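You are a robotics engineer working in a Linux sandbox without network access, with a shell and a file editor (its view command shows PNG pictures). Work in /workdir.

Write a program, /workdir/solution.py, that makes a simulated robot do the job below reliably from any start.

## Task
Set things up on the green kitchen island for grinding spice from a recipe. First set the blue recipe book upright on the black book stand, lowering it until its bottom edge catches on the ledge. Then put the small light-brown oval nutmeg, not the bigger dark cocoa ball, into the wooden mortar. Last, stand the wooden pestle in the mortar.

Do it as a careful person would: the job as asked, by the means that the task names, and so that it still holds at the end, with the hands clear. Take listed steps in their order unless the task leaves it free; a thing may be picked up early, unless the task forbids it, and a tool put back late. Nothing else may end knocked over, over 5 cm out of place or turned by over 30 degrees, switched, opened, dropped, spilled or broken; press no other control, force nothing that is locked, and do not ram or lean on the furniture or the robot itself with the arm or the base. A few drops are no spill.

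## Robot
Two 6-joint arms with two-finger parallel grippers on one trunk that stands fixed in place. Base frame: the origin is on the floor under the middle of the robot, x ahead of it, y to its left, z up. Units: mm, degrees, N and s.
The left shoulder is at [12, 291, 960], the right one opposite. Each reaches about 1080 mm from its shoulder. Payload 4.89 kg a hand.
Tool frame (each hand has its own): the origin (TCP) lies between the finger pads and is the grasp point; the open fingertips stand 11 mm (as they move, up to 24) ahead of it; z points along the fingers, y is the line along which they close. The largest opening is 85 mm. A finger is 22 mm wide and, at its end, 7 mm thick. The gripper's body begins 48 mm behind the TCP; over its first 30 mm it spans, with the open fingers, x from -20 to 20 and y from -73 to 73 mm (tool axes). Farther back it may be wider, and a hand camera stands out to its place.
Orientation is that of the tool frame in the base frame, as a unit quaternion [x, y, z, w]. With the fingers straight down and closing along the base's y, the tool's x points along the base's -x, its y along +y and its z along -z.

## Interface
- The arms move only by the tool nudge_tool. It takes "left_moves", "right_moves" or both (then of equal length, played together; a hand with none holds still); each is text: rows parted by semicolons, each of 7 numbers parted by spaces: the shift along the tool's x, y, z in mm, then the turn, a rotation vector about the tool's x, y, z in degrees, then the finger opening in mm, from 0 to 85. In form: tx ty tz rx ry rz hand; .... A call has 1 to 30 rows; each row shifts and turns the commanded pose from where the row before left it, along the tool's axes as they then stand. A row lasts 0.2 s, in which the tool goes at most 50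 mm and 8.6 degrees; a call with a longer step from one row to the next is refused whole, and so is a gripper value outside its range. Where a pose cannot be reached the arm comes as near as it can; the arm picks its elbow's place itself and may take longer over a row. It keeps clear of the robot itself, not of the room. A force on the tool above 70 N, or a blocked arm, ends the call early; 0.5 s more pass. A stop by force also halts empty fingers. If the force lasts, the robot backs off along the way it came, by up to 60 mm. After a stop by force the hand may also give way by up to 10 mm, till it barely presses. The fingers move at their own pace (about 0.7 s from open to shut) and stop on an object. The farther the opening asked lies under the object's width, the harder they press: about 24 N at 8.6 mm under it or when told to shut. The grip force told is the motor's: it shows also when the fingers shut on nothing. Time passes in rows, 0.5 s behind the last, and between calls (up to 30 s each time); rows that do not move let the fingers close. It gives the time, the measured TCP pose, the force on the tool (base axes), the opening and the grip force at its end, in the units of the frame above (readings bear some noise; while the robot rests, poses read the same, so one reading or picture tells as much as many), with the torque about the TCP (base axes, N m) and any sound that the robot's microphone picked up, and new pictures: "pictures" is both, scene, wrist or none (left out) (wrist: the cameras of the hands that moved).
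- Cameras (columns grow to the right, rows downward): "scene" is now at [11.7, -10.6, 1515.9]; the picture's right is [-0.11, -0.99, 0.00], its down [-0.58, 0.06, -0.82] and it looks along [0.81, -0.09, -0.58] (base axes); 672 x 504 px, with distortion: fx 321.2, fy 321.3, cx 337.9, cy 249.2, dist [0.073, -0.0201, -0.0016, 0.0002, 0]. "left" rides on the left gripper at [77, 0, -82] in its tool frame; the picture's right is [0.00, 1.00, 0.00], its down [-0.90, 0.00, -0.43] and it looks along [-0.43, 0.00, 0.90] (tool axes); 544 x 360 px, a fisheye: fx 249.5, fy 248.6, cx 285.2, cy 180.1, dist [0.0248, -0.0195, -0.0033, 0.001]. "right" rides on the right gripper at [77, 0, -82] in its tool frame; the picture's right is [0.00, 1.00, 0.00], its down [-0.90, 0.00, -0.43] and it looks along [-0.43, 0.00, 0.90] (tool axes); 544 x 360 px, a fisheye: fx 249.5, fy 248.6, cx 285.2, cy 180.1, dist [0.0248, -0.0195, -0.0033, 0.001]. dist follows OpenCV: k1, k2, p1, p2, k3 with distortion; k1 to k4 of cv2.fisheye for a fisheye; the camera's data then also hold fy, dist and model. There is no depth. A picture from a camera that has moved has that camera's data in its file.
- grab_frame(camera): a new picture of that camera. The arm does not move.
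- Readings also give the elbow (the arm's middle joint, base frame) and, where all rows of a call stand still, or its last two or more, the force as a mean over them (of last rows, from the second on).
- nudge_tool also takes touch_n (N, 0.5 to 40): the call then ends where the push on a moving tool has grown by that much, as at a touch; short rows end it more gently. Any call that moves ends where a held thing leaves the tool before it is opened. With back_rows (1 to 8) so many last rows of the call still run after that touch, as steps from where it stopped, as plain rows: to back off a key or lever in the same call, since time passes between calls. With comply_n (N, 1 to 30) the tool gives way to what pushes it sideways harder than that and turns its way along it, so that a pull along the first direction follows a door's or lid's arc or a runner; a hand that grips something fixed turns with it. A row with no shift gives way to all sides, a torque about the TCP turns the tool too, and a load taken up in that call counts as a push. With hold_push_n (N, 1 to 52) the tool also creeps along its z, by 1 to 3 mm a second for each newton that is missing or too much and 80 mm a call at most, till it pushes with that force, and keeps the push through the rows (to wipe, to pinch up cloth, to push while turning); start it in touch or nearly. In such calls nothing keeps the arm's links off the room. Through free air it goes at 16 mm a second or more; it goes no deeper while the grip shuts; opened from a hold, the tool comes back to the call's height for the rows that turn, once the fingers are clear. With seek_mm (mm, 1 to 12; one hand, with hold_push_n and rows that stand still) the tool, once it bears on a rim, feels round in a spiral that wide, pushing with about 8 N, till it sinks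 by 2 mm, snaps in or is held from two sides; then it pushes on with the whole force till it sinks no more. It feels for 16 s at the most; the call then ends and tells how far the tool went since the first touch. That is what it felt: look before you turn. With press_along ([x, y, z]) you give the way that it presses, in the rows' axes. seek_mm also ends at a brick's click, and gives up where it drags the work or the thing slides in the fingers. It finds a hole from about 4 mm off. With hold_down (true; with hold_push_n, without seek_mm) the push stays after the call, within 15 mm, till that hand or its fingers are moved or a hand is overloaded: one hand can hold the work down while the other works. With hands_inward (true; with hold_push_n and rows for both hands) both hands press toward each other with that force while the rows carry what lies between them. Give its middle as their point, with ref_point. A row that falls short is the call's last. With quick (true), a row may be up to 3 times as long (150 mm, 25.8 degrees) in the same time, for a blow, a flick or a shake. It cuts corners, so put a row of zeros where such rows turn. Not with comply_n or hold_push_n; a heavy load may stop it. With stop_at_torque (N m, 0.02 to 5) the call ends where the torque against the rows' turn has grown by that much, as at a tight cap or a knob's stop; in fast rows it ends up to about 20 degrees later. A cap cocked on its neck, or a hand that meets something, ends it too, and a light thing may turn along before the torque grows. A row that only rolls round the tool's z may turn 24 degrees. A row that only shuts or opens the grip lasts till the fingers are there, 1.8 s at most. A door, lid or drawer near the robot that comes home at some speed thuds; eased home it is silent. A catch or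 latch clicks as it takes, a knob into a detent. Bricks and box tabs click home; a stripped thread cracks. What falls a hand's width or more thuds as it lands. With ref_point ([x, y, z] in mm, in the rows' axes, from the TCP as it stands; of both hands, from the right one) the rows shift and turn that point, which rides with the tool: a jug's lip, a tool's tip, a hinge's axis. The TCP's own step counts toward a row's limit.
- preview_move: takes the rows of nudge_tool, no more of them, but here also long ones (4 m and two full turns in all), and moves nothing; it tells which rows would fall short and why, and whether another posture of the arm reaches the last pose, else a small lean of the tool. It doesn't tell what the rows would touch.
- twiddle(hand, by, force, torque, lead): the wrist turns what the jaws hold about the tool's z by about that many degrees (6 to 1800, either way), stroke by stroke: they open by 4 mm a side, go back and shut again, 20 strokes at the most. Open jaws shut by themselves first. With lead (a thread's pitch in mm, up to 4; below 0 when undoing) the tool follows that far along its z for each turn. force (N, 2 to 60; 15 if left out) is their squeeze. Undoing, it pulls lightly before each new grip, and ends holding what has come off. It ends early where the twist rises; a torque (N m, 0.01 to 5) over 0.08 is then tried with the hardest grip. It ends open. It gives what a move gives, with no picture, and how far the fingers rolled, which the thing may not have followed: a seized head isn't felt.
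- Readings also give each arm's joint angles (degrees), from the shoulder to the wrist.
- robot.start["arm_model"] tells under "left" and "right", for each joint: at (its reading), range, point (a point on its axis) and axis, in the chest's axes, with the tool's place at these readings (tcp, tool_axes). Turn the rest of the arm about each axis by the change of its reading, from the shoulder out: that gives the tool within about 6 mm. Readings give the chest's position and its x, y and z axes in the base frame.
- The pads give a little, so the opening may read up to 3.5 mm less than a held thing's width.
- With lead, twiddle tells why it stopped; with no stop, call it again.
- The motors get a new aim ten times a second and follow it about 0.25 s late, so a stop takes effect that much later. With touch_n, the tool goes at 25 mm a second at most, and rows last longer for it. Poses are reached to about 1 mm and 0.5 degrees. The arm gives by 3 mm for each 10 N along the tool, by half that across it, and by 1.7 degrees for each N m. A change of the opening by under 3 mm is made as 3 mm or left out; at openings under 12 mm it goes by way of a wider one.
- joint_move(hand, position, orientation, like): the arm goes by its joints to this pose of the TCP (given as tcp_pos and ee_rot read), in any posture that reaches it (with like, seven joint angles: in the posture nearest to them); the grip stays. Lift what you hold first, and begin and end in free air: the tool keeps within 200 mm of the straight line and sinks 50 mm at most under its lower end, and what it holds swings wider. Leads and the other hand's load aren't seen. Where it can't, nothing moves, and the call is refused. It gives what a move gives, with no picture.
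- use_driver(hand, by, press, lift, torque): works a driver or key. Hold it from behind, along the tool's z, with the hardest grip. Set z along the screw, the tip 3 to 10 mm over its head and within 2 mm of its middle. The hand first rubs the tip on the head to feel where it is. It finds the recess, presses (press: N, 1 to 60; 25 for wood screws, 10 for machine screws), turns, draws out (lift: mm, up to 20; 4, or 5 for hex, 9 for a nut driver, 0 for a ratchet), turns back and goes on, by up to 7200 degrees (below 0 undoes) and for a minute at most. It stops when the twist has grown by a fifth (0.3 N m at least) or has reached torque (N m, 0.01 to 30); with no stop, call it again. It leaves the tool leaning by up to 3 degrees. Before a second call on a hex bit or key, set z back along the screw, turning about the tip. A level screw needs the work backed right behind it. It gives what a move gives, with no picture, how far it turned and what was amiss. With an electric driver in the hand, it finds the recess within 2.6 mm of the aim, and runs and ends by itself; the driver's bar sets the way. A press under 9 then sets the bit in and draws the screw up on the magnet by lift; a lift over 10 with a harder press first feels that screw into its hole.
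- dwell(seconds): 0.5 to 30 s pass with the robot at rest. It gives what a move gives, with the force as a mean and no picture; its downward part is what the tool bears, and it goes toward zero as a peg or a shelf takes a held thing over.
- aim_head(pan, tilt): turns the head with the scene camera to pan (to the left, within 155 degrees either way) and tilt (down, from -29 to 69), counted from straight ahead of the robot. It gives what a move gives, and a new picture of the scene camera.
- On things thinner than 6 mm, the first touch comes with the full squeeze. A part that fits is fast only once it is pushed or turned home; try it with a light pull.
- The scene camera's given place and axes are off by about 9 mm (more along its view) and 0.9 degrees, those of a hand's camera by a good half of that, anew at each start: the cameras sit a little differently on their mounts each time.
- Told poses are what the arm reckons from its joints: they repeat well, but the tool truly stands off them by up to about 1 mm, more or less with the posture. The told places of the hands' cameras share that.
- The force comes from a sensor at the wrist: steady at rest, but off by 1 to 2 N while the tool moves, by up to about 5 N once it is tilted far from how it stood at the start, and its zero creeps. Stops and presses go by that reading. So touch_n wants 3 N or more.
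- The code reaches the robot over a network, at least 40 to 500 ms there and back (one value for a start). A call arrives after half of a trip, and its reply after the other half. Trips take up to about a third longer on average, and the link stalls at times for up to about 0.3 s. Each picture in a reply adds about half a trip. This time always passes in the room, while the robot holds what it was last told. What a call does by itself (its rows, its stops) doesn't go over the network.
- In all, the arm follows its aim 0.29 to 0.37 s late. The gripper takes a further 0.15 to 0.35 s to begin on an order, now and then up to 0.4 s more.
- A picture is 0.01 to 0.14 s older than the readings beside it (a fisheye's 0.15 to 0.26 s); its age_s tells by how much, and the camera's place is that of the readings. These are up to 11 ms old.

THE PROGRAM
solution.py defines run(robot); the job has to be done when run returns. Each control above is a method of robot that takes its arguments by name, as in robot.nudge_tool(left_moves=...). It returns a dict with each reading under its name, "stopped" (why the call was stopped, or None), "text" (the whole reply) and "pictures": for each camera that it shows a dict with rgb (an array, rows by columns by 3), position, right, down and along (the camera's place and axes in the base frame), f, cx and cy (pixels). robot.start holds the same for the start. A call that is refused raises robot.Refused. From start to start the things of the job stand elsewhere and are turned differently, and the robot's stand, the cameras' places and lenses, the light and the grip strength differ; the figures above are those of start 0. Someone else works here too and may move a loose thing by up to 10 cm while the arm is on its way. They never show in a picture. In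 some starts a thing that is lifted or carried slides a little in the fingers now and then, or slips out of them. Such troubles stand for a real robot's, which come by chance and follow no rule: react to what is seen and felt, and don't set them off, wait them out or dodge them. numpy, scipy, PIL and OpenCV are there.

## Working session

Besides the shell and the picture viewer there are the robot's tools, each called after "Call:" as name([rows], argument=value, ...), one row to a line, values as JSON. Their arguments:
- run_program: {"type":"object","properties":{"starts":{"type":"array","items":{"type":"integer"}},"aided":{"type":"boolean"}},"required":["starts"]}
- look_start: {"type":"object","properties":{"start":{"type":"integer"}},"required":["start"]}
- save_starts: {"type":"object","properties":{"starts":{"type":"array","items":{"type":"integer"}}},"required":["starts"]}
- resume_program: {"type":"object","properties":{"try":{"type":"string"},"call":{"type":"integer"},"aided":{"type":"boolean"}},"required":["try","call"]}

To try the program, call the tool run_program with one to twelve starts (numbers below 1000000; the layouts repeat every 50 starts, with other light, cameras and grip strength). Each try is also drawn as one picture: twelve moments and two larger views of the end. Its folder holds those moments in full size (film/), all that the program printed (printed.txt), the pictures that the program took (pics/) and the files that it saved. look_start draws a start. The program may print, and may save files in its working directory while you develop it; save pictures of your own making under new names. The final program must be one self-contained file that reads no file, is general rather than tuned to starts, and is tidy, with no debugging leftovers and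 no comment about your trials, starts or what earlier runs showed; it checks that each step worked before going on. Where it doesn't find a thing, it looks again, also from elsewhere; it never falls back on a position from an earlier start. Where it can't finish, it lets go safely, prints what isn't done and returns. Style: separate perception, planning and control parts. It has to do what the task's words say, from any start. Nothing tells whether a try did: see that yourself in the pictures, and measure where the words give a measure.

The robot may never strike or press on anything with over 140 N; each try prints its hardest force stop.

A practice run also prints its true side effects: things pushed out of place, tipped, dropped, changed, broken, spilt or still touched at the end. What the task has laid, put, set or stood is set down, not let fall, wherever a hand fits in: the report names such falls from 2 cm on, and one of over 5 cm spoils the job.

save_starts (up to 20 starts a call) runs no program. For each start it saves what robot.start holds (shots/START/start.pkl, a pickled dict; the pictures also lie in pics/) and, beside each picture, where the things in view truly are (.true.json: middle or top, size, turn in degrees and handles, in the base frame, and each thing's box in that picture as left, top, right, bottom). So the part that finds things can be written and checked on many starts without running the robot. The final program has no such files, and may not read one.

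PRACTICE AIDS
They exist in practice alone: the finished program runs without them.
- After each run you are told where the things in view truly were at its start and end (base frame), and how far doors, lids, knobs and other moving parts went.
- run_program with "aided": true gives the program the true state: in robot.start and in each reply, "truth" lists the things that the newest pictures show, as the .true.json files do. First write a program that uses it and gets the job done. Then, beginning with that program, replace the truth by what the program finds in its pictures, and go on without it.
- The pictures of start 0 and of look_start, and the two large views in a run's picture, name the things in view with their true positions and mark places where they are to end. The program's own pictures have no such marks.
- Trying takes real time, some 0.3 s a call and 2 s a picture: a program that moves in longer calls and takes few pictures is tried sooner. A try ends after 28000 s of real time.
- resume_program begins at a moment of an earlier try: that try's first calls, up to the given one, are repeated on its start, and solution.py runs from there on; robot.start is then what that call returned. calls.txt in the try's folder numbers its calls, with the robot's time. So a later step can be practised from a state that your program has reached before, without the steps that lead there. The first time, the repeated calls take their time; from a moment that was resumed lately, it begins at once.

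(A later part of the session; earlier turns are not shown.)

```bash
cd /workdir; cat src/60_world.py src/70_errands.py
```

```text
# =============================================================================
# Perception: the things and the room between them
# =============================================================================

CELL = 8.0
CORNER = np.array([300.0, -680.0, TABLE + CELL / 2])
CELLS = (112, 176, 20)
NEAR = 130.0
FAIR, CLEAR = 0.4, 0.62


def cell_centres(layer):
    return CORNER + CELL * lattice(range(CELLS[0]), range(CELLS[1]), [layer])[:, :, 0]


class Thing:
    """A shape, where it was last seen, and the ways in which it can lie.

    rests are its poses on the table, over the base frame's origin, and seats its poses in the frame of
    the host that it is to end on. spread and freedom tell how far a fit may leave the former and the latter.
    """

    def __init__(self, name, shape, rests, spread, host=None, seats=(), freedom=None):
        self.name, self.shape, self.rests, self.spread = name, shape, rests, spread
        self.host, self.seats, self.freedom = host, np.array(seats), freedom
        self.pivots = shape.radius > 50
        self.placed, self.sure, self.charted, self.evidence = None, False, False, 0

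    def seen_at(self, sighting):
        """Moves the thing to a sighting; one that differs little is averaged with those before it."""
        change = difference(self.placed, sighting.placed)
        steady = norm(change[:3]) < 6.5 and norm(change[3:]) < 4
        self.evidence = sighting.seen + steady * min(self.evidence, 300)
        self.placed = self.placed @ twist(change * sighting.seen / self.evidence)

    def near_host(self, within):
        return self.host is not None and norm((self.centre - self.host.centre)[:2]) < within

    @property
    def centre(self):
        return apply(self.placed, self.shape.middle)

    def distance(self, points, limit):
        """The distance from each point to the thing; limit where it is surely farther."""
        result = np.full(points.shape[:-1], float(limit))
        near = norm(points - self.centre) < self.shape.radius + limit
        result[near] = self.shape.distance(apply(inverse(self.placed), points[near]))
        return result


def rough_poses(thing, views, allowed):
    """Yields poses on the table in which the pictures show the thing's colours in its shape, best first."""

    @cache
    def layer(colour, index):
        """How well a layer of cells shows a colour: in any view for the table, else in the near ones."""
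        cells = cell_centres(index)
        pixels = [view.project(cells) for view in views]
        shown = np.array([pick(view.uncovered, at) for view, at in zip(views, pixels)])
        match = shown * [pick(view.colours[colour], at) for view, at in zip(views, pixels)]
        near = np.array([(450 / np.maximum(norm(cells - view.eye), 350)) ** 3 for view in views])
        mean = np.sum(near * match, axis=0) / (np.sum(near * shown, axis=0) + 0.3)
        return np.pad(match.max(axis=0) if colour == 'table' else mean, border)

    border = math.ceil(2 * thing.shape.radius / CELL) + 4
    scores = np.zeros((len(thing.rests),) + CELLS[:2], np.float32)
    points = np.array([mark[0] for mark in thing.shape.marks])
    for score, rest in zip(scores, thing.rests):
        cells = np.round((apply(rest, points) - Z * CORNER[2]) / CELL).astype(int) + [border, border, 0]
        for (i, j, k), (_, colour, weight) in zip(cells, thing.shape.marks):
            score += weight * layer(colour, max(k, 0))[i:i + CELLS[0], j:j + CELLS[1]]
    scores[:, ~allowed] = -1
    while True:
        best, i, j = np.unravel_index(scores.argmax(), scores.shape)
        yield shift(CORNER[:2] + CELL * np.array([i, j]), 0) @ thing.rests[best]
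        alike = [norm(difference(thing.rests[best], rest)[3:]) < 40 for rest in thing.rests]
        scores[alike, max(i - 4, 0):i + 5, max(j - 4, 0):j + 5] = -1


class Clutter:
    """The room over the table through which no picture has seen the bare top."""

    def __init__(self):
        self.top = np.zeros(CELLS[:2], np.uint8)
        self.full = np.ones(CELLS, bool)
        self._field = None

    def carve(self, view):
        bare = view.colours['table'] * view.uncovered
        self.top |= pick(bare, view.project(cell_centres(0))) > 0.7
        cells = np.argwhere(self.full)
        self.full[tuple(cells[pick(bare, view.project(CORNER + CELL * cells)) > 0.7].T)] = False
        self._field = None

    def leave_out(self, thing):
        """Drops the cells of a thing that has a model of its own."""
        cells = np.argwhere(self.full)
        points = CORNER + CELL * cells
        own = np.any([thing.distance(points - Z * drop, 20) < 14 for drop in range(0, 260, 20)], axis=0)
        self.full[tuple(cells[own].T)] = False
        self._field = None

    def table(self):
        """The spots that belong to the table top."""
        seen = np.argwhere(ndimage.binary_opening(self.top, iterations=2))[:, ::-1].astype(np.int32)
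        if not len(seen):
            return np.ones(CELLS[:2], bool)
        corners = cv2.boxPoints(cv2.minAreaRect(seen)).round().astype(np.int32)
        return cv2.fillConvexPoly(np.zeros_like(self.top), corners, 1) > 0

    def bare(self, points):
        """Whether the bare top has been seen under each point."""
        index = np.moveaxis((points - CORNER)[..., :2] / CELL, -1, 0)
        return ndimage.map_coordinates(self.top, index, order=0) > 0

    def heights(self):
        """How many cells high the clutter stands on each spot of the table."""
        full = self.full & ndimage.binary_erosion(self.table(), iterations=2, border_value=1)[..., None]
        standing = ndimage.binary_opening(full[..., :5].any(axis=-1), np.ones((2, 2)))
        full &= ndimage.binary_dilation(standing, iterations=3)[..., None]
        labels, _ = ndimage.label(full)
        full &= np.isin(labels, labels[..., :5][standing])
        return np.max(full * np.arange(1, CELLS[2] + 1), axis=-1)

    def distance(self, points):
        if self._field is None:
            empty = np.arange(CELLS[2] + 14) >= self.heights()[..., None]
            self._field = CELL * (ndimage.distance_transform_edt(empty) - ndimage.distance_transform_edt(~empty)
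                                  + np.where(empty, -0.5, 0.5))
        index = np.moveaxis((points - CORNER) / CELL, -1, 0)
        return ndimage.map_coordinates(self._field, index, order=1, cval=200)


class World:
    """All that is known of the things and of the clutter round them."""

    def __init__(self):
        yaws, bearings = range(0, 360, 15), range(0, 360, 30)
        on_table = shift(0, 0, TABLE)
        self.stand = Thing('book stand', STAND, [turn(Z, yaw) @ on_table for yaw in yaws], (40, 40, 0.3, 0, 0, 20))
        self.mortar = Thing('mortar', MORTAR, [on_table], (40, 40, 0.3, 0, 0, 0))
        self.pot = Thing('pot', POT, [on_table], (40, 40, 0.3, 0, 0, 0))
        self.book = Thing(
            'recipe book', BOOK,
            [turn(Z, yaw) @ shift(0, 0, TABLE + 4) @ turn(X, -lean) @ shift(0, -8, 115)
             for yaw in yaws for lean in (15, 30, 45, 65, 90)], (30, 30, 30, 20, 10, 20),
            self.stand, [on_ledge(24.5, 0, aside) for aside in (0, -25, 25)] + [on_ledge(18, inset=26)],
            (20, 20, 10, 10, 10, 10))
        self.pestle = Thing(
            'pestle', PESTLE, [frame(heading(yaw), Z, Z * (TABLE + 20.5)) for yaw in yaws], (0.5, 40, 40, 20, 0.5, 0),
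            self.mortar, [on_foot(bearing, *way) for bearing in bearings for way in ((21, 0), (15, 22), (-38, 52))],
            (20, 20, 6, 20, 20, 0))
        self.nutmeg = Thing(
            'nutmeg', NUTMEG, [frame(heading(yaw), Z, Z * (TABLE + 10.3)) for yaw in range(0, 180, 45)],
            (0.2, 40, 40, 90, 0, 0),
            self.mortar, [on_floor(bearing, 22) for bearing in bearings] + [on_floor(0, 0)], (2, 20, 20, 60, 0, 0))
        self.things = (self.mortar, self.stand, self.pot, self.book, self.pestle, self.nutmeg)
        self.clutter = Clutter()
        self.peppercorns = np.zeros(3)

    def known(self, *but):
        return [thing for thing in self.things if thing.placed is not None and thing not in but]

    def fit(self, thing, guesses, views, spread, axes=None):
        """The best sighting that one of the guessed poses leads to."""

        def refine(guess, reaches):
            nearest = sorted(views, key=lambda view: norm(view.eye - apply(guess, thing.shape.middle)))[:6]
            return align(thing.shape, guess, spread, nearest, self.known(thing, self.nutmeg), reaches,
                         guess if axes is None else axes)

        if len(guesses) > 2:
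            rough = sorted((refine(guess, REACHES[:4]) for guess in guesses), key=lambda sighting: -sighting.rating)
            guesses = [sighting.placed for sighting in rough[:2]]
        return max((refine(guess, REACHES) for guess in guesses), key=lambda sighting: sighting.rating)

    def search(self, thing, views, within=np.inf):
        """The best sighting of the thing on the table, anywhere or near where it was."""
        spots = cell_centres(1)
        allowed = self.clutter.table()
        if np.isfinite(within):
            allowed &= norm((spots - thing.centre)[..., :2]) < within
        if thing.charted:
            allowed &= self.clutter.distance(spots) > 0
        if thing is not self.book:
            for other in self.known(thing, self.nutmeg):
                allowed &= other.distance(spots, 10) > 5
        guesses, sightings = rough_poses(thing, views, allowed), []
        while len(sightings) < 4 and not any(sighting.rating > CLEAR for sighting in sightings):
            sighting = self.fit(thing, list(itertools.islice(guesses, 8)), views, thing.spread)
            if thing.charted and self.clutter.distance(apply(sighting.placed, [thing.shape.middle])) < 0:
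                sighting.support = 0.0
            sightings.append(sighting)
        return max(sightings, key=lambda sighting: sighting.rating)

    def _settle(self, thing, sighting, views, least=FAIR):
        """Takes a sighting as true if the pictures bear it out; what sits on the thing has moved with it."""
        thing.sure = sighting.rating > least
        if not thing.sure:
            return False
        if thing.charted and norm((sighting.placed - thing.placed)[:3, 3]) > 8:
            for guest in self.known():
                if guest.host is thing and guest.sure and guest.near_host(60):
                    guest.placed = sighting.placed @ inverse(thing.placed) @ guest.placed
        thing.seen_at(sighting)
        if not thing.charted:
            self.clutter.leave_out(thing)
            thing.charted = True
        if self.mortar in (thing, thing.host):
            self.peppercorns = 0.8 * self.peppercorns + sum(speckled_side(self.mortar, view, [self.pestle]) for view in views)
        return True

    def chart(self, views):
        """Finds all things, and the clutter, in the pictures of a survey."""
        for view in views:
            self.clutter.carve(view)
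        for thing in self.things:
            thing.placed = self.search(thing, views).placed
        for thing in self.things:
            self._settle(thing, self.fit(thing, [thing.placed], views, thing.spread), views)

    def locate(self, thing, views, within=NEAR, least=FAIR):
        """Looks for the thing where it was, on its host and on the table near by; tells whether it is found.

        It takes better evidence to believe that the thing has moved than that it has not.
        """
        stayed = self.fit(thing, [thing.placed], views, thing.freedom if thing.near_host(70) else thing.spread)
        rivals = [(stayed, 0)]
        if stayed.rating < CLEAR:
            rivals.append((self.search(thing, views, within), 0.16))
            if thing.near_host(within + 50):
                rivals.append((self.fit(thing, thing.host.placed @ thing.seats, views, thing.freedom), 0.05))
        best, doubt = max(rivals, key=lambda rival: rival[0].rating - rival[1])
        return self._settle(thing, best, views, least + doubt)

    def follow(self, hand, views, least=FAIR):
        """Finds how the held thing has slid and turned between the finger pads; tells whether the views show it."""
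        thing, tool = hand.load, hand.tool
        firm, loose = (1.5, 0.7, 1.5, 0.7, 0.7, 0.7), (12, 0.7, 12, 0.7, 12, 0.7)
        sightings = [self.fit(thing, [tool @ hand.hold], views, spread, tool) for spread in (firm, loose)]
        if max(sighting.rating for sighting in sightings) < CLEAR:
            guesses = [shift(-drop * Z) @ tool @ turn(Y, swing) @ hand.hold
                       for drop in (0, 20, 40) for swing in range(-56, 57, 8)]
            sightings.append(self.fit(thing, guesses, views, loose, tool))
        doubts = np.array([0, 0.5, 0.8][:len(sightings)]) / math.sqrt(sightings[0].seen + 10)
        best = sightings[np.argmax([sighting.rating for sighting in sightings] - doubts)]
        if best.rating > least:
            thing.placed, hand.hold = best.placed, inverse(tool) @ best.placed
        return best.rating > least
# =============================================================================
# Planning: the three errands
# =============================================================================

@dataclass
class Options:
    """Poses to choose from, cheapest first."""
    poses: np.ndarray
    costs: np.ndarray

    @classmethod
    def of(cls, pairs):
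        return cls(*map(np.array, zip(*sorted(pairs, key=lambda pair: pair[1]))))


class Errand:
    """Bringing one thing to its host.

    grasps are tool poses in the thing's frame and goals() are poses of the thing. The thing comes to a
    goal in a straight line from hover, an offset in its own frame, and may touch down so many mm early or
    late and so many degrees askew; with no late, it is let go at the goal without touching. The fingers come in opened to one of wide,
    are told the squeezes until they press, read between narrow and broad while they hold, and open to release.
    Goals that cost more than bearable call for another grasp. misses are the tool poses of grasps that failed,
    and snags the places where the thing touched too early.
    """
    can_pass = False
    swing, bearable = np.inf, 1000

    def __init__(self, world, thing):
        self.world, self.thing, self.target = world, thing, thing.host
        self.grasps = Options.of(self._grasps())
        self.origin, self.misses, self.snags, self.releases = None, [], [], 0

    def relative(self, thing):
        return inverse(self.target.placed) @ thing.placed

    def goals(self):
        return Options.of((self.target.placed @ seat, cost) for seat, cost in self._seats())

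    def is_down(self, goal):
        return dot(apply(inverse(goal), self.thing.placed[:3, 3]), unit(self.hover)) < self.early

    def is_true(self, goal):
        """Whether the held thing points the way it should."""
        return angle(self.thing.placed[:3, 2], goal[:3, 2]) < self.askew


class BookErrand(Errand):
    words = 'the recipe book on the stand'
    wide, squeezes, narrow, broad, release = (40, 26), (0,), 10, 21, 25
    hover, lift, early, late, askew = 32 * Z, 170, 8, 14, 8
    can_pass = True
    swing, bearable = 70, 80

    def __init__(self, world):
        super().__init__(world, world.book)

    def _grasps(self):
        spots = [(across, depth) for across in (-62, -46, -24, 0, 24, 46, 62) for depth in (13, 21, 31, 42)]
        spots += [(across, depth) for across in (-44, 44) for depth in (65, 110)]
        ways = list(itertools.product(spots, range(-90, 91, 15)))
        ways += [((68 * end, depth), -slant * end) for end in (1, -1) for depth in (13, 21, 31) for slant in (64, 70, 76)]
        for ((across, depth), slant), side in itertools.product(ways, (1, -1)):
            z = turn(Y, -slant)[:3, :3] @ -Z
            tool = frame(z, side * np.cross(Y, z), (across, 0, BOOK_HALF[2] - depth))
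            if np.min(BOOK.distance(apply(tool, PALM[:, :3])) - PALM[:, 3]) > 5:
                shallow = np.interp(depth, (13, 21, 31, 42), (36, 18, 7, 0))
                yield tool, shallow + np.interp(abs(across), (0, 46, 62, 68), (0, 2, 6, 16))

    def _seats(self):
        """Square and in the middle of the ledge; askew and off the middle only where the reach is short."""
        ways = [(lean, 0, 0) for lean in (21, 18, 15, 12)]
        ways += [(lean, skew * way, aside * end) for way in (1, -1) for end in (1, -1)
                 for lean, skew, aside in ((21, 0, 12), (18, 4, 12), (14, 8, 12), (16, 9, 16), (16, 9, 26))]
        for lean, skew, aside in dict.fromkeys(ways):
            yield on_ledge(lean, skew, aside, 1.5), 0.8 * (21 - lean) + 4 * abs(skew) + abs(aside) + 30 * (abs(skew) > 8)

    def done(self):
        book = self.relative(self.thing)
        corners = apply(book, BOOK_HALF * [(-1, 1, -1), (1, 1, -1)])
        seated = np.all((corners[:, 1] > LIP_FACE + 5) & (corners[:, 1] < 0) & (abs(corners[:, 2] - LEDGE_TOP) < 9))
        return seated and abs(book[0, 3]) < 35 and angle(book[:3, 2], turn(X, -22)[:3, 2]) < 9 and book[1, 1] > 0


class NutmegErrand(Errand):
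    words = 'the nutmeg in the mortar'
    wide, squeezes, narrow, broad, release = (46, 34), (24, 20.5, 17.5), 18, 26, 33
    hover, lift, early, late, askew = 100 * X, 120, 12, None, 180

    def __init__(self, world):
        super().__init__(world, world.nutmeg)

    def _grasps(self):
        for spin, skew, pitch, roll, back in itertools.product((0, 180), (0, -15, 15, -30, 30), (0, -15, 15, -30, 30),
                                                               (0, -12, 12), (16, 18, 20)):
            tool = turn(X, spin + skew) @ turn(Y, pitch) @ turn(Z, roll) @ frame(-X, Z, back * X)
            yield tool, 0.5 * abs(skew) + 0.3 * abs(pitch) + 0.8 * abs(roll) + 3 * (back - 16)

    def _seats(self):
        """Near the wall and among the peppercorns, which leaves the bare floor to the pestle."""
        for bearing, radius, tilt, spin in itertools.product(range(0, 360, 30), (21, 17, 12), (0, 6, 12, 19), (0, 180)):
            astray = angle(heading(bearing), self.world.peppercorns)
            yield on_floor(bearing, radius, tilt, spin), 2 * (21 - radius) + 0.2 * abs(tilt - 12) + 0.2 * astray

    def done(self):
        at = self.relative(self.thing)[:3, 3]
        return norm(at[:2]) < 45 and at[2] > MORTAR_FLOOR


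class PestleErrand(Errand):
    words = 'the pestle in the mortar'
    wide, squeezes, narrow, broad, release = (50, 38), (0,), 22, 32, 62
    hover, lift, early, late, askew = 92 * Z, 120, 9, 14, 3.5

    def __init__(self, world):
        super().__init__(world, world.pestle)

    def _grasps(self):
        rolls = sorted({*range(-180, 180, 30), -20, -10, 10, 20})
        for along, pitch, roll, back, side in itertools.product((3, 18, 35, 55), (0, 15, 30, 45), rolls, (7, 11), (1, -1)):
            tool = shift(0, 0, along) @ turn(Z, roll) @ turn(Y, -pitch) @ frame(-X, side * Z, back * X)
            yield tool, 0.3 * abs(along - 15) + 0.1 * abs(pitch - 30) + 0.2 * min(abs(roll), 30) + back - 7

    def _seats(self):
        """Upright on the bare part of the floor, clear of the nutmeg."""
        taken = np.array([self.relative(self.world.nutmeg)[:3, 3], *self.snags]) * [1, 1, 0]
        bearing = max(range(0, 360, 10), key=lambda bearing: angle(heading(bearing), self.world.peppercorns)
                      - np.sum(6 * np.maximum(33 - norm(22 * heading(bearing) - taken), 0)))
        for spin in range(0, 360, 15):
            yield on_foot(bearing, 22) @ turn(Z, spin), 0

    def done(self):
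        """It is to stand on its foot; if it has tipped over several times, leaning on the rim will do."""
        pestle = self.relative(self.thing)
        foot, lean = apply(pestle, -100 * Z), angle(pestle[:3, 2], Z)
        return norm(foot[:2]) < 50 and foot[2] < MORTAR_FLOOR + 30 and lean < (12, 12, 12, 40, 40, 60)[min(self.releases, 5)]
```

```bash
cd /workdir; cat src/80_planner.py
```

```text
# =============================================================================
# Planning: grasps, placements, viewpoints and routes
# =============================================================================

STANDOFF = 90.0
SAFE = 18.0
PASS_COST = 35.0
OFFERS = np.array([shift(x, y, z) @ turn(Z, yaw) @ turn(X, -lean) for x in (420, 520) for y in (-130, 0, 130)
                   for z in (1130, 1260) for yaw in range(0, 360, 30) for lean in (-20, 0, 20)])


@dataclass
class Grasp:
    hand: object
    grasp: np.ndarray
    gap: float
    cost: float


def separation(spheres, others):
    """The least gap between each set of spheres and one other set."""
    points = spheres[..., :3]
    near = np.all((points > others[:, :3].min(axis=0) - 180) & (points < others[:, :3].max(axis=0) + 180), axis=-1)
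    gaps = np.full(near.shape, 120.0)
    parts = np.array_split(points[near], near.sum() // 2000 + 1)
    gaps[near] = np.concatenate([(cdist(part, others[:, :3]) - others[:, 3]).min(axis=1) for part in parts])
    return np.min(gaps - spheres[..., 3], axis=-1)


def apart(grasps, held):
    """Whether a gripper in each grasp of a flat thing stays clear of one that holds it and then draws back."""
    leaving = np.vstack([carried(held @ shift(0, 0, -back), FOOTPRINT) for back in (0, 30, 60, STANDOFF)])
    return separation(carried(grasps, FOOTPRINT), leaving) > 14


def homeward(arm, points):
    return unit((arm.base - points) * [1, 1, 0])


def effort(arm, starts, ends):
    """The cost of going from posture to posture, high where the tool would have to turn the long way round."""
    first, middle, last = (arm.tool(postures)[..., :3, :3] for postures in (starts, (starts + ends) / 2, ends))
    one, two, direct = (np.degrees(np.arccos(np.clip((np.sum(a * b, axis=(-2, -1)) - 1) / 2, -1, 1)))
                        for a, b in ((first, middle), (middle, last), (first, last)))
    return np.nan_to_num(arm.travel(starts, ends) / 200 + 0.5 * np.maximum(one + two - direct - 30, 0))


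class Planner:
    """leeway is how much of the safety margins a grasp or a placement may use up."""

    def __init__(self, world):
        self.world, self.leeway = world, 0
        self.random = np.random.default_rng(0)

    def slack(self, arm, postures, riding, without=(), rival=None):
        """How much room each posture leaves, over a margin that grows with the size of the part.

        riding are the balls on the tool, without the things to ignore, rival the other arm's balls.
        """
        result = np.full(postures.shape[:-1], -np.inf)
        reached = ~np.isnan(postures[..., 0])
        if not reached.any():
            return result
        spheres = arm.balls(postures[reached], riding)
        points, radii = spheres[..., :3], spheres[0, :, 3]
        low = (points[..., 2] < TABLE + 380) & (points[..., 0] > 280)
        gaps = np.full(low.shape, 130.0)
        gaps[low] = np.min([self.world.clutter.distance(points[low])]
                           + [thing.distance(points[low], 130) for thing in self.world.known(*without)], axis=0)
        above = np.where(low, points[..., 2] - TABLE, 130) + np.where(radii < 4, 7, 0)
        room = np.min(np.minimum(gaps, above) - 1.15 * radii, axis=-1)
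        riders = spheres[:, arm.OWN:][:, riding[:, 3] >= 8]
        own = norm(riders[:, :, None, :3] - spheres[:, None, :arm.UPPER, :3]) - riders[..., 3:] - radii[:arm.UPPER]
        room[(own.min(axis=(1, 2)) < 27) | np.any(low & (points[..., 2] - radii < TABLE + 1), axis=-1)] = -20
        others = MAST if rival is None else np.vstack([MAST, rival])
        result[reached] = np.minimum(room, separation(spheres, others) - 10)
        return result

    def tightness(self, slack):
        """The cost of having so little room to spare."""
        return np.where(slack > -self.leeway, 2 * np.maximum(8 - slack, 0), np.inf)

    def grasp_costs(self, hand, errand, placed, grasps, rival=None):
        """The cost of taking the thing, at this pose, by each grasp, and the opening to come with."""
        tools = placed @ grasps
        postures = hand.arm.solve(np.stack([tools @ shift(0, 0, -back) for back in (0, 25, 50, STANDOFF)]))
        postures[:, np.isnan(postures).any(axis=(0, 2)) | (np.ptp(postures, axis=0).max(axis=-1) > 40)] = np.nan
        costs = []
        for extra, gap in enumerate(errand.wide):
            slack = np.min(self.slack(hand.arm, postures, gripper_balls(gap), [errand.thing], rival), axis=0)
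            slack = np.minimum(slack, self.slack(hand.arm, np.where(slack[:, None] > -20, postures[0], np.nan),
                                                 gripper_balls(errand.narrow), [errand.thing], rival))
            costs.append(self.tightness(slack) + 6 * extra)
        cost = np.min(costs, axis=0) + np.nan_to_num(hand.arm.travel(postures[-1], hand.posture)) / 250
        for miss in errand.misses:
            cost += 20 * ((norm((tools - miss)[:, :3, 3]) < 16) & (angle(tools[:, :3, 2], miss[:3, 2]) < 12))
        return cost, np.array(errand.wide)[np.argmin(costs, axis=0)]

    def goal_costs(self, hand, errand, grasps, goals, favour=0):
        """The cost of setting the thing down, for pairs of grasps and goals, and the postures to hover in.

        favour eases the margins by so many mm, so that a plan outlasts small changes in what is seen.
        """
        tools = goals @ grasps
        stages = [goals @ shift(errand.hover * part) @ grasps for part in (0.1, 0.5, 1)]
        away = tools @ pose(at=np.multiply.outer(8 * favour - STANDOFF, Z))
        postures = hand.arm.solve(np.stack([tools, *stages, away]))
        postures[:, np.isnan(postures).any(axis=(0, 2)) | (np.ptp(postures, axis=0).max(axis=-1) > 50)] = np.nan
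        slack = np.full(len(tools), np.inf)
        for posture, gap in zip(postures, [errand.release] + [errand.narrow + 5] * 3 + [errand.release]):
            posture[slack <= -self.leeway] = np.nan
            slack = np.minimum(slack, self.slack(hand.arm, posture, gripper_balls(gap), [errand.thing]) + 2 + favour)
        spare = np.minimum(postures - Arm.LOW, Arm.HIGH - postures)[:4].min(axis=(0, 2))
        return self.tightness(slack) + np.nan_to_num(np.maximum(13 - spare, 0)), postures[3]

    def placing_costs(self, hand, errand, grasps, starts=None):
        """The least cost of setting the thing down from each grasp."""
        goals = errand.goals()
        best = np.full(len(grasps), np.inf)
        for goal, cost in zip(goals.poses, goals.costs):
            left = best > cost + 15
            if left.any():
                costs, hovers = self.goal_costs(hand, errand, grasps[left], goal)
                if starts is not None:
                    costs += effort(hand.arm, starts[left], hovers)
                best[left] = np.minimum(best[left], cost + costs)
        return best

    def prospects(self, hands, errand):
        """For each hand and grasp, the cost of setting the thing down at once, and by way of the other hand."""
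        grasps = errand.grasps
        direct = np.array([self.placing_costs(hand, errand, grasps.poses) for hand in hands])
        if np.isinf(direct.min()):
            raise NoWay(f'the {errand.target.name} is out of reach of both hands')
        errand.bearable = max(errand.bearable, direct.min() + 30)
        direct[direct > errand.bearable] = np.inf
        clear = np.array([apart(grasps.poses, held) for held in grasps.poses])
        steps, passing = np.where(clear & clear.T, PASS_COST + grasps.costs, np.inf), np.inf
        for _ in range(3):
            passing = np.min(steps + np.minimum(direct, passing)[::-1, None], axis=-1)
        return direct, passing

    def choose_grasp(self, hands, errand):
        """The best way to pick the thing up, with a view to setting it down."""
        grasps, best = errand.grasps, None
        tools = errand.thing.placed @ grasps.poses
        passes = self.prospects(hands, errand)[1] if errand.can_pass else np.full((2, len(tools)), np.inf)
        for hand, passing in zip(hands, passes):
            costs, gaps = self.grasp_costs(hand, errand, errand.thing.placed, grasps.poses)
            lifted = hand.arm.solve(shift(errand.lift * Z + 60 * homeward(hand.arm, errand.thing.centre)) @ tools)
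            costs += grasps.costs + 40 * np.isnan(lifted[:, 0])
            order = [i for i in np.argsort(costs)[:150 if errand.can_pass else 25] if np.isfinite(costs[i])]
            if order:
                placing = self.placing_costs(hand, errand, grasps.poses[order], hand.arm.solve(tools[order]))
                totals = costs[order] + np.minimum(placing, passing[order])
                if totals.min() < (best.cost if best else np.inf):
                    i = order[totals.argmin()]
                    best = Grasp(hand, grasps.poses[i], gaps[i], totals.min())
        if best is None:
            raise NoWay(f'no hand can take the {errand.thing.name} where it lies')
        return best

    def still_fits(self, errand, plan):
        return np.isfinite(self.grasp_costs(plan.hand, errand, errand.thing.placed, plan.grasp[None])[0][0])

    def choose_goal(self, hand, errand):
        """The best pose to set the held thing down in; one that it hovers over already is not given up lightly."""
        goals = errand.goals()
        below = np.array([close(errand.thing.placed, goal @ shift(errand.hover)) for goal in goals.poses])
        costs, hovers = self.goal_costs(hand, errand, inverse(hand.hold), goals.poses, 2 + below)
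        costs += goals.costs
        if costs.min() > errand.bearable:
            raise WrongGrasp(f'the {errand.target.name} is out of reach with this grasp')
        costs[costs > errand.bearable] = np.inf
        return goals.poses[np.argmin(costs + effort(hand.arm, hand.posture, hovers))]

    def choose_pass(self, giver, taker, errand, offers=OFFERS):
        """Where the giver should hold the thing out, and how the taker should take it."""
        grasps, held = errand.grasps, inverse(giver.hold)
        onward = np.min(self.prospects((taker, giver), errand), axis=0)[0]
        costs = np.where(apart(grasps.poses, held), grasps.costs + onward, np.inf)
        order = [i for i in np.argsort(costs)[:50] if np.isfinite(costs[i])]
        postures = giver.arm.solve(offers @ held)
        reaching = effort(giver.arm, giver.posture, postures)
        reaching[np.isnan(giver.arm.solve(offers @ held @ shift(0, 0, -STANDOFF))[:, 0])] += 40
        reaching[self.slack(giver.arm, postures, giver.riding(), [errand.thing]) < 5 + SAFE * (len(offers) > 1)] = np.inf
        best = None
        for i in np.argsort(reaching)[:60]:
            if not order or not np.isfinite(reaching[i]):
                break
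            rival = giver.arm.balls(postures[i], gripper_balls(errand.wide[0]))
            taking, gaps = self.grasp_costs(taker, errand, offers[i], grasps.poses[order], rival)
            totals = reaching[i] + taking + costs[order]
            if totals.min() < (best[1].cost if best else np.inf):
                best = postures[i], Grasp(taker, grasps.poses[order[totals.argmin()]], gaps[totals.argmin()], totals.min())
        if best is None:
            raise NoWay(f'the hands cannot pass the {errand.thing.name}')
        return best

    def viewpoints(self, hand, thing, placed, rival, taken, along=None):
        """Postures from which the hand's camera sees the thing, so placed, well, best first.

        The camera is to look from elsewhere than the eyes already taken and, if one is given, along a line.
        """
        centre = apply(placed, thing.shape.middle)
        ways = np.array([turn(Z, bearing)[:3, :3] @ turn(Y, -height)[:3, 0]
                         for bearing in range(0, 360, 20) for height in (18, 30, 45, 60, 80)])
        eyes = centre + np.vstack([ways * distance for distance in (280, 370, 480)])
        cameras = frame(centre - eyes, X + 0.01 * Z, eyes)
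        marks, colours, _ = map(np.array, zip(*thing.shape.marks[:40:2]))
        points = apply(placed, marks)
        rays = points - eyes[:, None]
        sight = points[:, None] - rays[:, :, None] * np.linspace(0.08, 1, 30)[:, None]
        covered = separation(np.concatenate([sight, np.zeros_like(sight[..., :1])], -1), rival) < 0
        covered |= hidden(points, eyes, self.world.known(thing))
        plain = np.array([thing.shape.colour_along(eye, marks) != colours for eye in apply(inverse(placed), eyes)])
        behind = points - rays * ((points[:, 2] - TABLE) / np.minimum(rays[..., 2], -1))[..., None]
        area = np.sqrt([np.linalg.det(np.cov(flat.T)) for flat in apply(inverse(cameras), points)[..., :2]])
        costs = (40 * covered.mean(axis=1) + 15 * plain.mean(axis=1) + 12 * (1 - self.world.clutter.bare(behind).mean(axis=1))
                 + 20 * (1 - area / area.max()) + norm(eyes - centre) / 50)
        for eye in taken:
            costs += 0.6 * np.maximum(55 - angle(eyes - centre, eye - centre), 0)
        if along is not None:
            costs += 60 * (1 - abs(dot(unit(eyes - centre), along)))
        tools = np.stack([cameras @ turn(Z, roll) @ turn(X, -12) @ inverse(CAMERA) for roll in range(0, 360, 45)])
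        postures = hand.arm.solve(tools)
        costs = (costs + hand.arm.travel(postures, hand.posture) / 120).ravel()
        postures = postures.reshape(-1, 6)[np.argsort(costs)[:600]]
        return postures[self.slack(hand.arm, postures, hand.riding(), rival=rival) > 2 * SAFE]

    def route(self, hand, goal, rival, swing=np.inf, short=0):
        """Legs of closely spaced postures that lead to the goal posture, or so far short of it, and the room at each.

        swing limits the lever by which the load's weight turns it in the fingers; leeway widens it.
        """
        if np.isnan(goal[0]):
            raise NoWay('the arm does not reach so far')
        arm, riding, without = hand.arm, hand.riding(), [hand.load]
        ends = np.array([hand.posture, goal])
        end_tools = arm.tool(ends)
        end_slack = self.slack(arm, ends, riding, without, rival)

        def lever(tools):
            arms = tools[..., :3, :3] @ apply(hand.hold, hand.load.shape.middle) if hand.load else 0 * Z
            return abs(dot(np.cross(arms, Z), tools[..., :3, 1]))

        def allowed(postures):
            tools = arm.tool(postures)
            away = norm(tools[:, None, :3, 3] - end_tools[:, :3, 3])
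            needed = np.minimum(SAFE, np.min(end_slack - 2 + 0.1 * away, axis=1))
            return ((self.slack(arm, postures, riding, without, rival) >= needed)
                    & (lever(tools) <= max(swing, *(lever(end_tools) + 8)) + 10 * self.leeway))

        def stretch(a, b, step):
            return np.linspace(a, b, math.ceil(arm.travel(a, b) / step) + 1)[1:]

        def free(a, b):
            return all(allowed(stretch(a, b, step)).all() for step in (90, 14) if arm.travel(a, b) > 0)

        stops = list(ends) if free(*ends) else self._detour(arm, ends, allowed, free)
        legs = []
        for leg in (stretch(a, b, 4) for a, b in zip(stops, stops[1:])):
            near = np.cumsum(norm(arm.tool(leg)[:, :3, 3] - end_tools[1, :3, 3]) < short) > 0
            if not near.all():
                legs.append((leg[~near], self.slack(arm, leg[~near], riding, without, rival)))
            if near.any():
                break
        return legs

    def _scatter(self, arm, ends, count, boldness):
        """Random postures over and between the two ends."""
        first, last = arm.tool(ends)
        share = np.clip(self.random.uniform(-0.4, 1.4, (count, 1)), 0, 1)
        tools = arm.tool(ends[0] + share * (ends[1] - ends[0]))
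        tools[::2, :3, :3] = first[:3, :3] @ Rotation.from_rotvec(share[::2] * difference(first, last)[3:], True).as_matrix()
        size = boldness * self.random.uniform(0.1, 1.2, (count, 1))
        tools[:, :3, 3] += size * self.random.normal(150 * Z + 130 * homeward(arm, tools[:, :3, 3]), 70)
        tools[:, :3, :3] @= Rotation.from_rotvec(size ** 2 * self.random.normal(0, 8, (count, 3)), True).as_matrix()
        postures = arm.solve(tools)
        return postures[~np.isnan(postures[:, 0])]

    def _detour(self, arm, ends, allowed, free):
        """The corners of a free way between the ends, found by growing a tree of postures from each."""
        trees = [[ends[:1]], [ends[1:]]]
        for boldness in (1, 1, 1.5, 2):
            nodes = self._scatter(arm, ends, 500, boldness)
            nodes = nodes[allowed(nodes)][:120]
            for node in sorted(nodes, key=lambda node: arm.travel(ends, node).sum() + self.random.uniform(0, 400)):
                ways = []
                for tree in trees:
                    nearest = sorted(tree, key=lambda way: arm.travel(way[-1], node))[:2]
                    way = next((np.vstack([way, node]) for way in nearest if free(way[-1], node)), None)
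                    if way is not None:
                        tree.append(way)
                        ways.append(way)
                if len(ways) == 2:
                    corners, rest = [ends[0]], np.vstack([ways[0][1:], ways[1][-2::-1]])
                    while len(rest):
                        farthest = next((i for i in range(len(rest) - 1, 0, -1) if free(corners[-1], rest[i])), 0)
                        corners, rest = corners + [rest[farthest]], rest[farthest + 1:]
                    return corners
        raise NoWay('there is no free way for the arm')
```

```bash
cd /workdir; cat src/90_control.py
```

```text
# =============================================================================
# Control: the hands
# =============================================================================

MAX_ROWS = 30
TOUCH = 4.0


class Link:
    """The robot, with its latest readings."""

    def __init__(self, robot):
        self.robot, self.readings = robot, dict(robot.start)

    def call(self, control, **arguments):
        try:
            reply = getattr(self.robot, control)(**arguments)
        except self.robot.Refused as refusal:
            raise Trouble(f'{control} was refused: {refusal}') from refusal
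        self.readings.update(reply)
        return reply


class Hand:
    """One arm with its gripper and camera; load is the thing it holds, and hold that thing's pose in the tool."""

    def __init__(self, link, name, side):
        self.link, self.name, self.arm = link, name, Arm(side)
        self.camera = Camera(link.robot.start['pictures'][name])
        self.home = self.arm.solve(frame(-Z, -X, (400, 450 * side, 1350)))
        self.opening = OPEN
        self.load = self.hold = self.least_gap = None

    def read(self, name):
        return self.link.readings[f'{self.name}_{name}']

    @property
    def tool(self):
        return pose(Rotation.from_quat(self.read('ee_rot')).as_matrix(), self.read('tcp_pos'))

    @property
    def posture(self):
        return np.delete(self.read('joint angles'), 2)

    @property
    def gap(self):
        return self.read('finger_gap')

    def riding(self):
        own = gripper_balls(self.gap)
        return np.vstack([own, carried(self.hold, self.load.shape.cover)]) if self.load else own

    def balls(self, *postures):
        """The arm with its load, as it stands and in the given postures."""
        return self.arm.balls(np.array([self.posture, *postures]), self.riding()).reshape(-1, 4)

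    def _nudge(self, steps, **options):
        rows = ';'.join(' '.join(f'{value:.3f}' for value in (*step, self.opening)) for step in steps)
        stopped = self.link.call('nudge_tool', **{f'{self.name}_moves': rows}, **options)['stopped']
        if self.load:
            thing = self.load
            thing.placed = self.tool @ self.hold
            if self.gap < self.least_gap or 'left the tool' in str(stopped):
                self.load = None
                raise Trouble(f'the {thing.name} slipped out of the fingers')
        return stopped

    def _play(self, tools, **options):
        """Goes through the poses, one to a row; tells why it stopped early, if it did."""
        tools = list(tools)
        while tools:
            way = [self.tool, *line(self.tool, tools[0], 48), *tools[1:]]
            way, tools = way[:MAX_ROWS + 1], way[MAX_ROWS + 1:]
            stopped = self._nudge([difference(a, b) for a, b in zip(way, way[1:])], **options)
            if stopped:
                return stopped
            if norm(self.tool[:3, 3] - way[-1][:3, 3]) > 10:
                return 'it fell short'
        return None

    def move(self, tools):
        """Goes through the poses and comes to rest."""
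        stopped = self._play([*tools, tools[-1], tools[-1]])
        if stopped:
            raise Trouble(f'the {self.name} arm did not get there: {stopped}')

    def follow(self, legs):
        """Follows a route, slowly where it leaves little room, with a pause at each corner."""
        tools = [self.tool]
        for postures, slack in legs:
            way = self.arm.tool(postures)
            paces = np.clip(1.2 * slack, 10, 30 if self.load else 42)
            for tool, following, pace in zip(way, way[1:], paces):
                step = difference(tools[-1], following)
                if max(norm(step[:3]), 6 * norm(step[3:])) > pace:
                    tools.append(tool)
            tools += [way[-1], way[-1]]
        self.move(tools)

    def creep(self, *targets, step=4.0):
        """Feels its way through the target poses; tells whether it touched something."""
        corners = [self.tool, *targets]
        tools = np.concatenate([line(a, b, step) for a, b in zip(corners, corners[1:])])
        return bool(self._play(tools, touch_n=TOUCH))

    def withdraw(self, distance):
        """Draws the fingers straight back, as far as the arm reaches and nothing is in the way."""
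        self._play(line(self.tool, self.tool @ shift(0, 0, -distance), 5), touch_n=3 * TOUCH)

    def open_to(self, opening):
        """Opens or shuts the fingers; they then count as empty."""
        self.load, before, self.opening = None, self.opening, opening
        if opening != before:
            self._nudge([np.zeros(6)])

    def grip(self, errand, grasp):
        """Shuts the fingers on the errand's thing, no harder than the errand allows."""
        for opening in errand.squeezes:
            self.open_to(opening)
            if self.read('grip_force') > 3:
                break
        self.least_gap = max(errand.narrow, self.opening + 0.7)
        if not self.least_gap < self.gap < errand.broad:
            raise Trouble(f'the fingers did not get hold of the {errand.thing.name}')
        self.load, self.hold = errand.thing, inverse(grasp)


# =============================================================================
# Control: the job
# =============================================================================

# Each stop of a survey: the camera's place, the spot it looks at and the side that is up (left hand).
SURVEY = (((430, 400, 1420), (850, 250), (-1, 0.3, 0)), ((560, 300, 1380), (640, 300), (-0.7, -1, 0)),
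          ((520, 620, 1370), (640, 440), (-0.7, -1, 0)), ((730, 470, 1400), (740, 430), (0.2, -1, 0)),
          ((800, 170, 1400), (790, 170), (0.6, -1, 0)), ((470, 110, 1380), (600, 110), (0.1, -1, 0)))
TURNS = 30
LEEWAY = 3.0


class Job:
    def __init__(self, robot):
        self.link = Link(robot)
        self.hands = (Hand(self.link, 'right', -1), Hand(self.link, 'left', 1))
        self.world = World()
        self.planner = Planner(self.world)

    def other(self, hand):
        return self.hands[hand is self.hands[0]]

    def holder(self, thing):
        return next((hand for hand in self.hands if hand.load is thing), None)

    def travel(self, hand, posture, **limits):
        hand.follow(self.planner.route(hand, posture, self.other(hand).balls(), **limits))

    def go(self, hand, posture, **limits):
        """Travels, after sending the other hand home if it is in the way."""
        other = self.other(hand)
        sweep = hand.arm.balls(np.linspace(hand.posture, posture, 12), hand.riding())
        if not other.load and separation(sweep, other.balls()).min() < 30:
            self.travel(other, other.home)
        self.travel(hand, posture, **limits)

    def view(self, hand):
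        picture = self.link.call('grab_frame', camera=hand.name)['pictures'][hand.name]
        body = np.vstack([each.arm.balls(each.posture, gripper_balls(each.gap)) for each in self.hands])
        return View(picture, hand.camera, body)

    def look(self):
        return [self.view(hand) for hand in self.hands]

    def watch(self, hand, thing, placed, plans=(), views=()):
        """Turns a free hand's camera on a pose of the thing, clear of the postures planned for the other arm."""
        other = self.other(hand)
        eyes = [view.eye for view in views] + [apply(other.tool, CAMERA[:3, 3])]
        pivot = (placed @ inverse(other.hold))[:3, 1] if other.load is thing and thing.pivots else None
        for posture in self.planner.viewpoints(hand, thing, placed, other.balls(*plans), eyes, pivot)[:40:10]:
            with contextlib.suppress(NoWay):
                return self.travel(hand, posture)

    def survey(self):
        """Looks over the whole table with both hands' cameras."""
        views = []
        for hand in self.hands:
            mirror, own = np.array([1, hand.arm.side, 1]), []
            hand.open_to(OPEN)
            for eye, spot, up in SURVEY:
                self.go(hand, hand.arm.solve(looking(eye * mirror, (*spot, TABLE) * mirror, up * mirror)))
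                own.append(self.view(hand))
            if hand.camera.table_colour is None:
                learn_table_colour(own)
                calibrate(own, hand.tool)
            views += own
            self.travel(hand, hand.home)
        return views

    def find(self, thing, within=NEAR):
        """Finds a thing again, from where the cameras are or else from elsewhere; tells how far it has moved."""
        before, views = thing.centre, self.look()
        free = itertools.cycle(sorted((hand for hand in self.hands if not hand.load),
                                      key=lambda hand: norm(hand.arm.base - before)))
        for least in (FAIR, FAIR, 0.36, 0.33):
            if self.world.locate(thing, views, within, least):
                return views, norm(thing.centre - before)
            hand = next(free)
            self.watch(hand, thing, thing.placed, views=views)
            views = views[-4:] + [self.view(hand)]
        if not any(hand.load for hand in self.hands):
            views = views[-2:] + self.survey()
        if not self.world.locate(thing, views, np.inf, 0.3):
            raise Trouble(f'the {thing.name} is not to be seen')
        return views, np.inf

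    def track(self, hand, views, plans=()):
        """Finds how the held thing sits in the fingers, from elsewhere if the views leave doubt."""
        other = self.other(hand)
        for _ in range(2):
            if self.world.follow(hand, views):
                return
            self.watch(other, hand.load, hand.load.placed, plans, views)
            views = views + [self.view(other)]
        self.world.follow(hand, views, FAIR / 2)

    def inspect(self, thing):
        """Looks at a thing from new sides, to learn how much room there is round it."""
        views = []
        for hand in 2 * [hand for hand in self.hands if not hand.load]:
            self.watch(hand, thing, thing.placed, views=views)
            views.append(self.view(hand))
            self.world.clutter.carve(views[-1])
        self.world.locate(thing, views)

    def take(self, errand, plan):
        """Comes in along the fingers and shuts them on the thing."""
        hand, tool = plan.hand, errand.thing.placed @ plan.grasp
        try:
            touched = hand.creep(tool @ shift(0, 0, 20 - STANDOFF), tool)
            if touched and norm(hand.tool[:3, 3] - tool[:3, 3]) > 7:
                raise Trouble(f'the fingers met something on their way to the {errand.thing.name}')
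            hand.grip(errand, inverse(errand.thing.placed) @ hand.tool if touched else plan.grasp)
        except Trouble:
            errand.misses.append(tool)
            hand.open_to(plan.gap)
            hand.move(line(hand.tool, tool @ shift(0, 0, -STANDOFF), 8))
            raise

    def pick_up(self, errand):
        thing = errand.thing
        plan = self.planner.choose_grasp(self.hands, errand)
        hand, tool = plan.hand, thing.placed @ plan.grasp
        hand.open_to(plan.gap)
        self.go(hand, hand.arm.solve(tool @ shift(0, 0, -STANDOFF)))
        self.watch(self.other(hand), thing, thing.placed, [hand.arm.solve(tool)])
        views, moved = self.find(thing)
        if moved > 8 and self.world.pot.distance(thing.centre, 150) < 150:
            self.world.locate(self.world.pot, views)
        if moved > 8 or errand.done() or not self.planner.still_fits(errand, plan):
            return
        errand.origin, thing.sure, thing.evidence = thing.placed, False, 0
        self.take(errand, plan)
        lift = 25 * Z + (0 if thing.near_host(70) else 6) * homeward(hand.arm, thing.centre)
        hand.move(line(hand.tool, shift(lift) @ hand.tool, 6))

    def put_back(self, hand, errand):
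        """Sets the held thing down where it was taken from, or else straight below."""
        tool = shift(0, 0, -300) @ hand.tool
        with contextlib.suppress(NoWay):
            back = errand.origin @ inverse(hand.hold)
            self.go(hand, hand.arm.solve(shift(0, 0, 25) @ back), swing=errand.swing)
            tool = shift(0, 0, -6) @ back
        hand.creep(tool, step=3)
        hand.open_to(errand.wide[-1])
        hand.withdraw(STANDOFF)

    def pass_over(self, giver, errand):
        """Passes the thing to the other hand, which can take it another way."""
        thing, taker = errand.thing, self.other(giver)
        posture, plan = self.planner.choose_pass(giver, taker, errand)
        self.go(giver, posture, swing=errand.swing)
        taker.open_to(plan.gap)
        self.watch(taker, thing, thing.placed)
        views = self.look()
        self.track(giver, views)
        _, plan = self.planner.choose_pass(giver, taker, errand, thing.placed[None])
        taker.open_to(plan.gap)
        self.travel(taker, taker.arm.solve(thing.placed @ plan.grasp @ shift(0, 0, -STANDOFF)))
        self.world.follow(giver, views + [self.view(taker)])
        self.take(errand, plan)
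        giver.open_to(errand.wide[0])
        giver.withdraw(STANDOFF)
        self.travel(giver, giver.home)

    def line_up(self, hand, errand):
        """Brings the held thing over its goal, looking on the way, and gives that goal."""
        thing = errand.thing
        for attempt in range(6):
            goal = self.planner.choose_goal(hand, errand)
            hover, tool = (goal @ shift(offset) @ inverse(hand.hold) for offset in (errand.hover, 0 * Z))
            if attempt and close(thing.placed, goal @ shift(errand.hover)):
                return goal
            plans = hand.arm.solve(np.array([hover, tool, tool @ shift(0, 0, -STANDOFF)]))
            self.go(hand, plans[0], swing=errand.swing, short=0 if attempt else 120)
            if not attempt:
                self.watch(self.other(hand), thing, goal @ shift(errand.hover) if thing.pivots else goal, plans)
            views, _ = self.find(errand.target)
            if thing.pivots:
                self.track(hand, views, plans)
        raise Trouble(f'the {thing.name} does not come to rest over the {errand.target.name}')

    def set_down(self, hand, errand):
        """Lowers the held thing onto its target, and lets go once touch and pictures agree."""
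        thing, target, goal = errand.thing, errand.target, self.line_up(hand, errand)

        def tool(height):
            return goal @ shift(height * unit(errand.hover)) @ inverse(hand.hold)

        touched = (hand.creep(tool(norm(errand.hover)), tool(errand.early + 4))
                   or hand.creep(tool(-(errand.late or 0)), step=2))
        before, views = target.centre, self.look()
        self.world.locate(target, views)
        if thing.pivots:
            self.track(hand, views, hand.arm.solve(hand.tool @ shift(0, 0, -STANDOFF))[None])
        down, true = errand.is_down(goal), errand.is_true(goal)
        if not (down and true) or (errand.late and not touched) or norm(target.centre - before) > 12:
            if true and not down:
                errand.snags.append(apply(inverse(target.placed), goal[:3, 3]))
            hand.move(line(hand.tool, tool(norm(errand.hover)), 8))
            raise Trouble(f'the {thing.name} did not come down on the {target.name} as it should')
        errand.releases += 1
        hand.open_to(errand.release)
        hand.withdraw(STANDOFF)

    def deliver(self, hand, errand):
        """Sets the held thing down on its target or, where this grasp will not do, changes the grasp."""
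        try:
            self.set_down(hand, errand)
        except NoWay as trouble:
            if errand.can_pass and isinstance(trouble, WrongGrasp):
                self.pass_over(hand, errand)
            elif self.planner.leeway > 2 * LEEWAY:
                self.put_back(hand, errand)
            else:
                raise

    def carry_out(self, errand):
        """Works at an errand, a step at a time, until its thing is seen to rest at the target."""
        thing, stuck = errand.thing, False
        self.planner.leeway = 0
        for _ in range(TURNS):
            hand = self.holder(thing)
            try:
                if stuck:
                    stuck, self.planner.leeway = False, min(self.planner.leeway + LEEWAY, 4 * LEEWAY)
                    self.inspect(errand.target if hand else thing)
                elif hand:
                    self.deliver(hand, errand)
                elif not thing.sure:
                    self.find(thing, 2 * NEAR)
                elif not errand.done():
                    self.pick_up(errand)
                if thing.sure and not self.holder(thing) and errand.done():
                    return
            except Trouble as trouble:
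                print(f'Trying again: {trouble}.')
                stuck = isinstance(trouble, NoWay)
        raise Trouble('too many attempts failed')

    def run(self):
        errands = [kind(self.world) for kind in (BookErrand, NutmegErrand, PestleErrand)]
        try:
            self.world.chart(self.survey())
            while errands:
                self.carry_out(errands[0])
                errands.pop(0)
        except Trouble as trouble:
            print(f'Giving up: {trouble}. Not done: {", ".join(errand.words for errand in errands)}.')
        for hand in sorted(self.hands, key=lambda hand: hand.load is None):
            with contextlib.suppress(Trouble):
                if hand.load:
                    self.put_back(hand, errands[0])
                self.go(hand, hand.home)


def run(robot):
    Job(robot).run()
```

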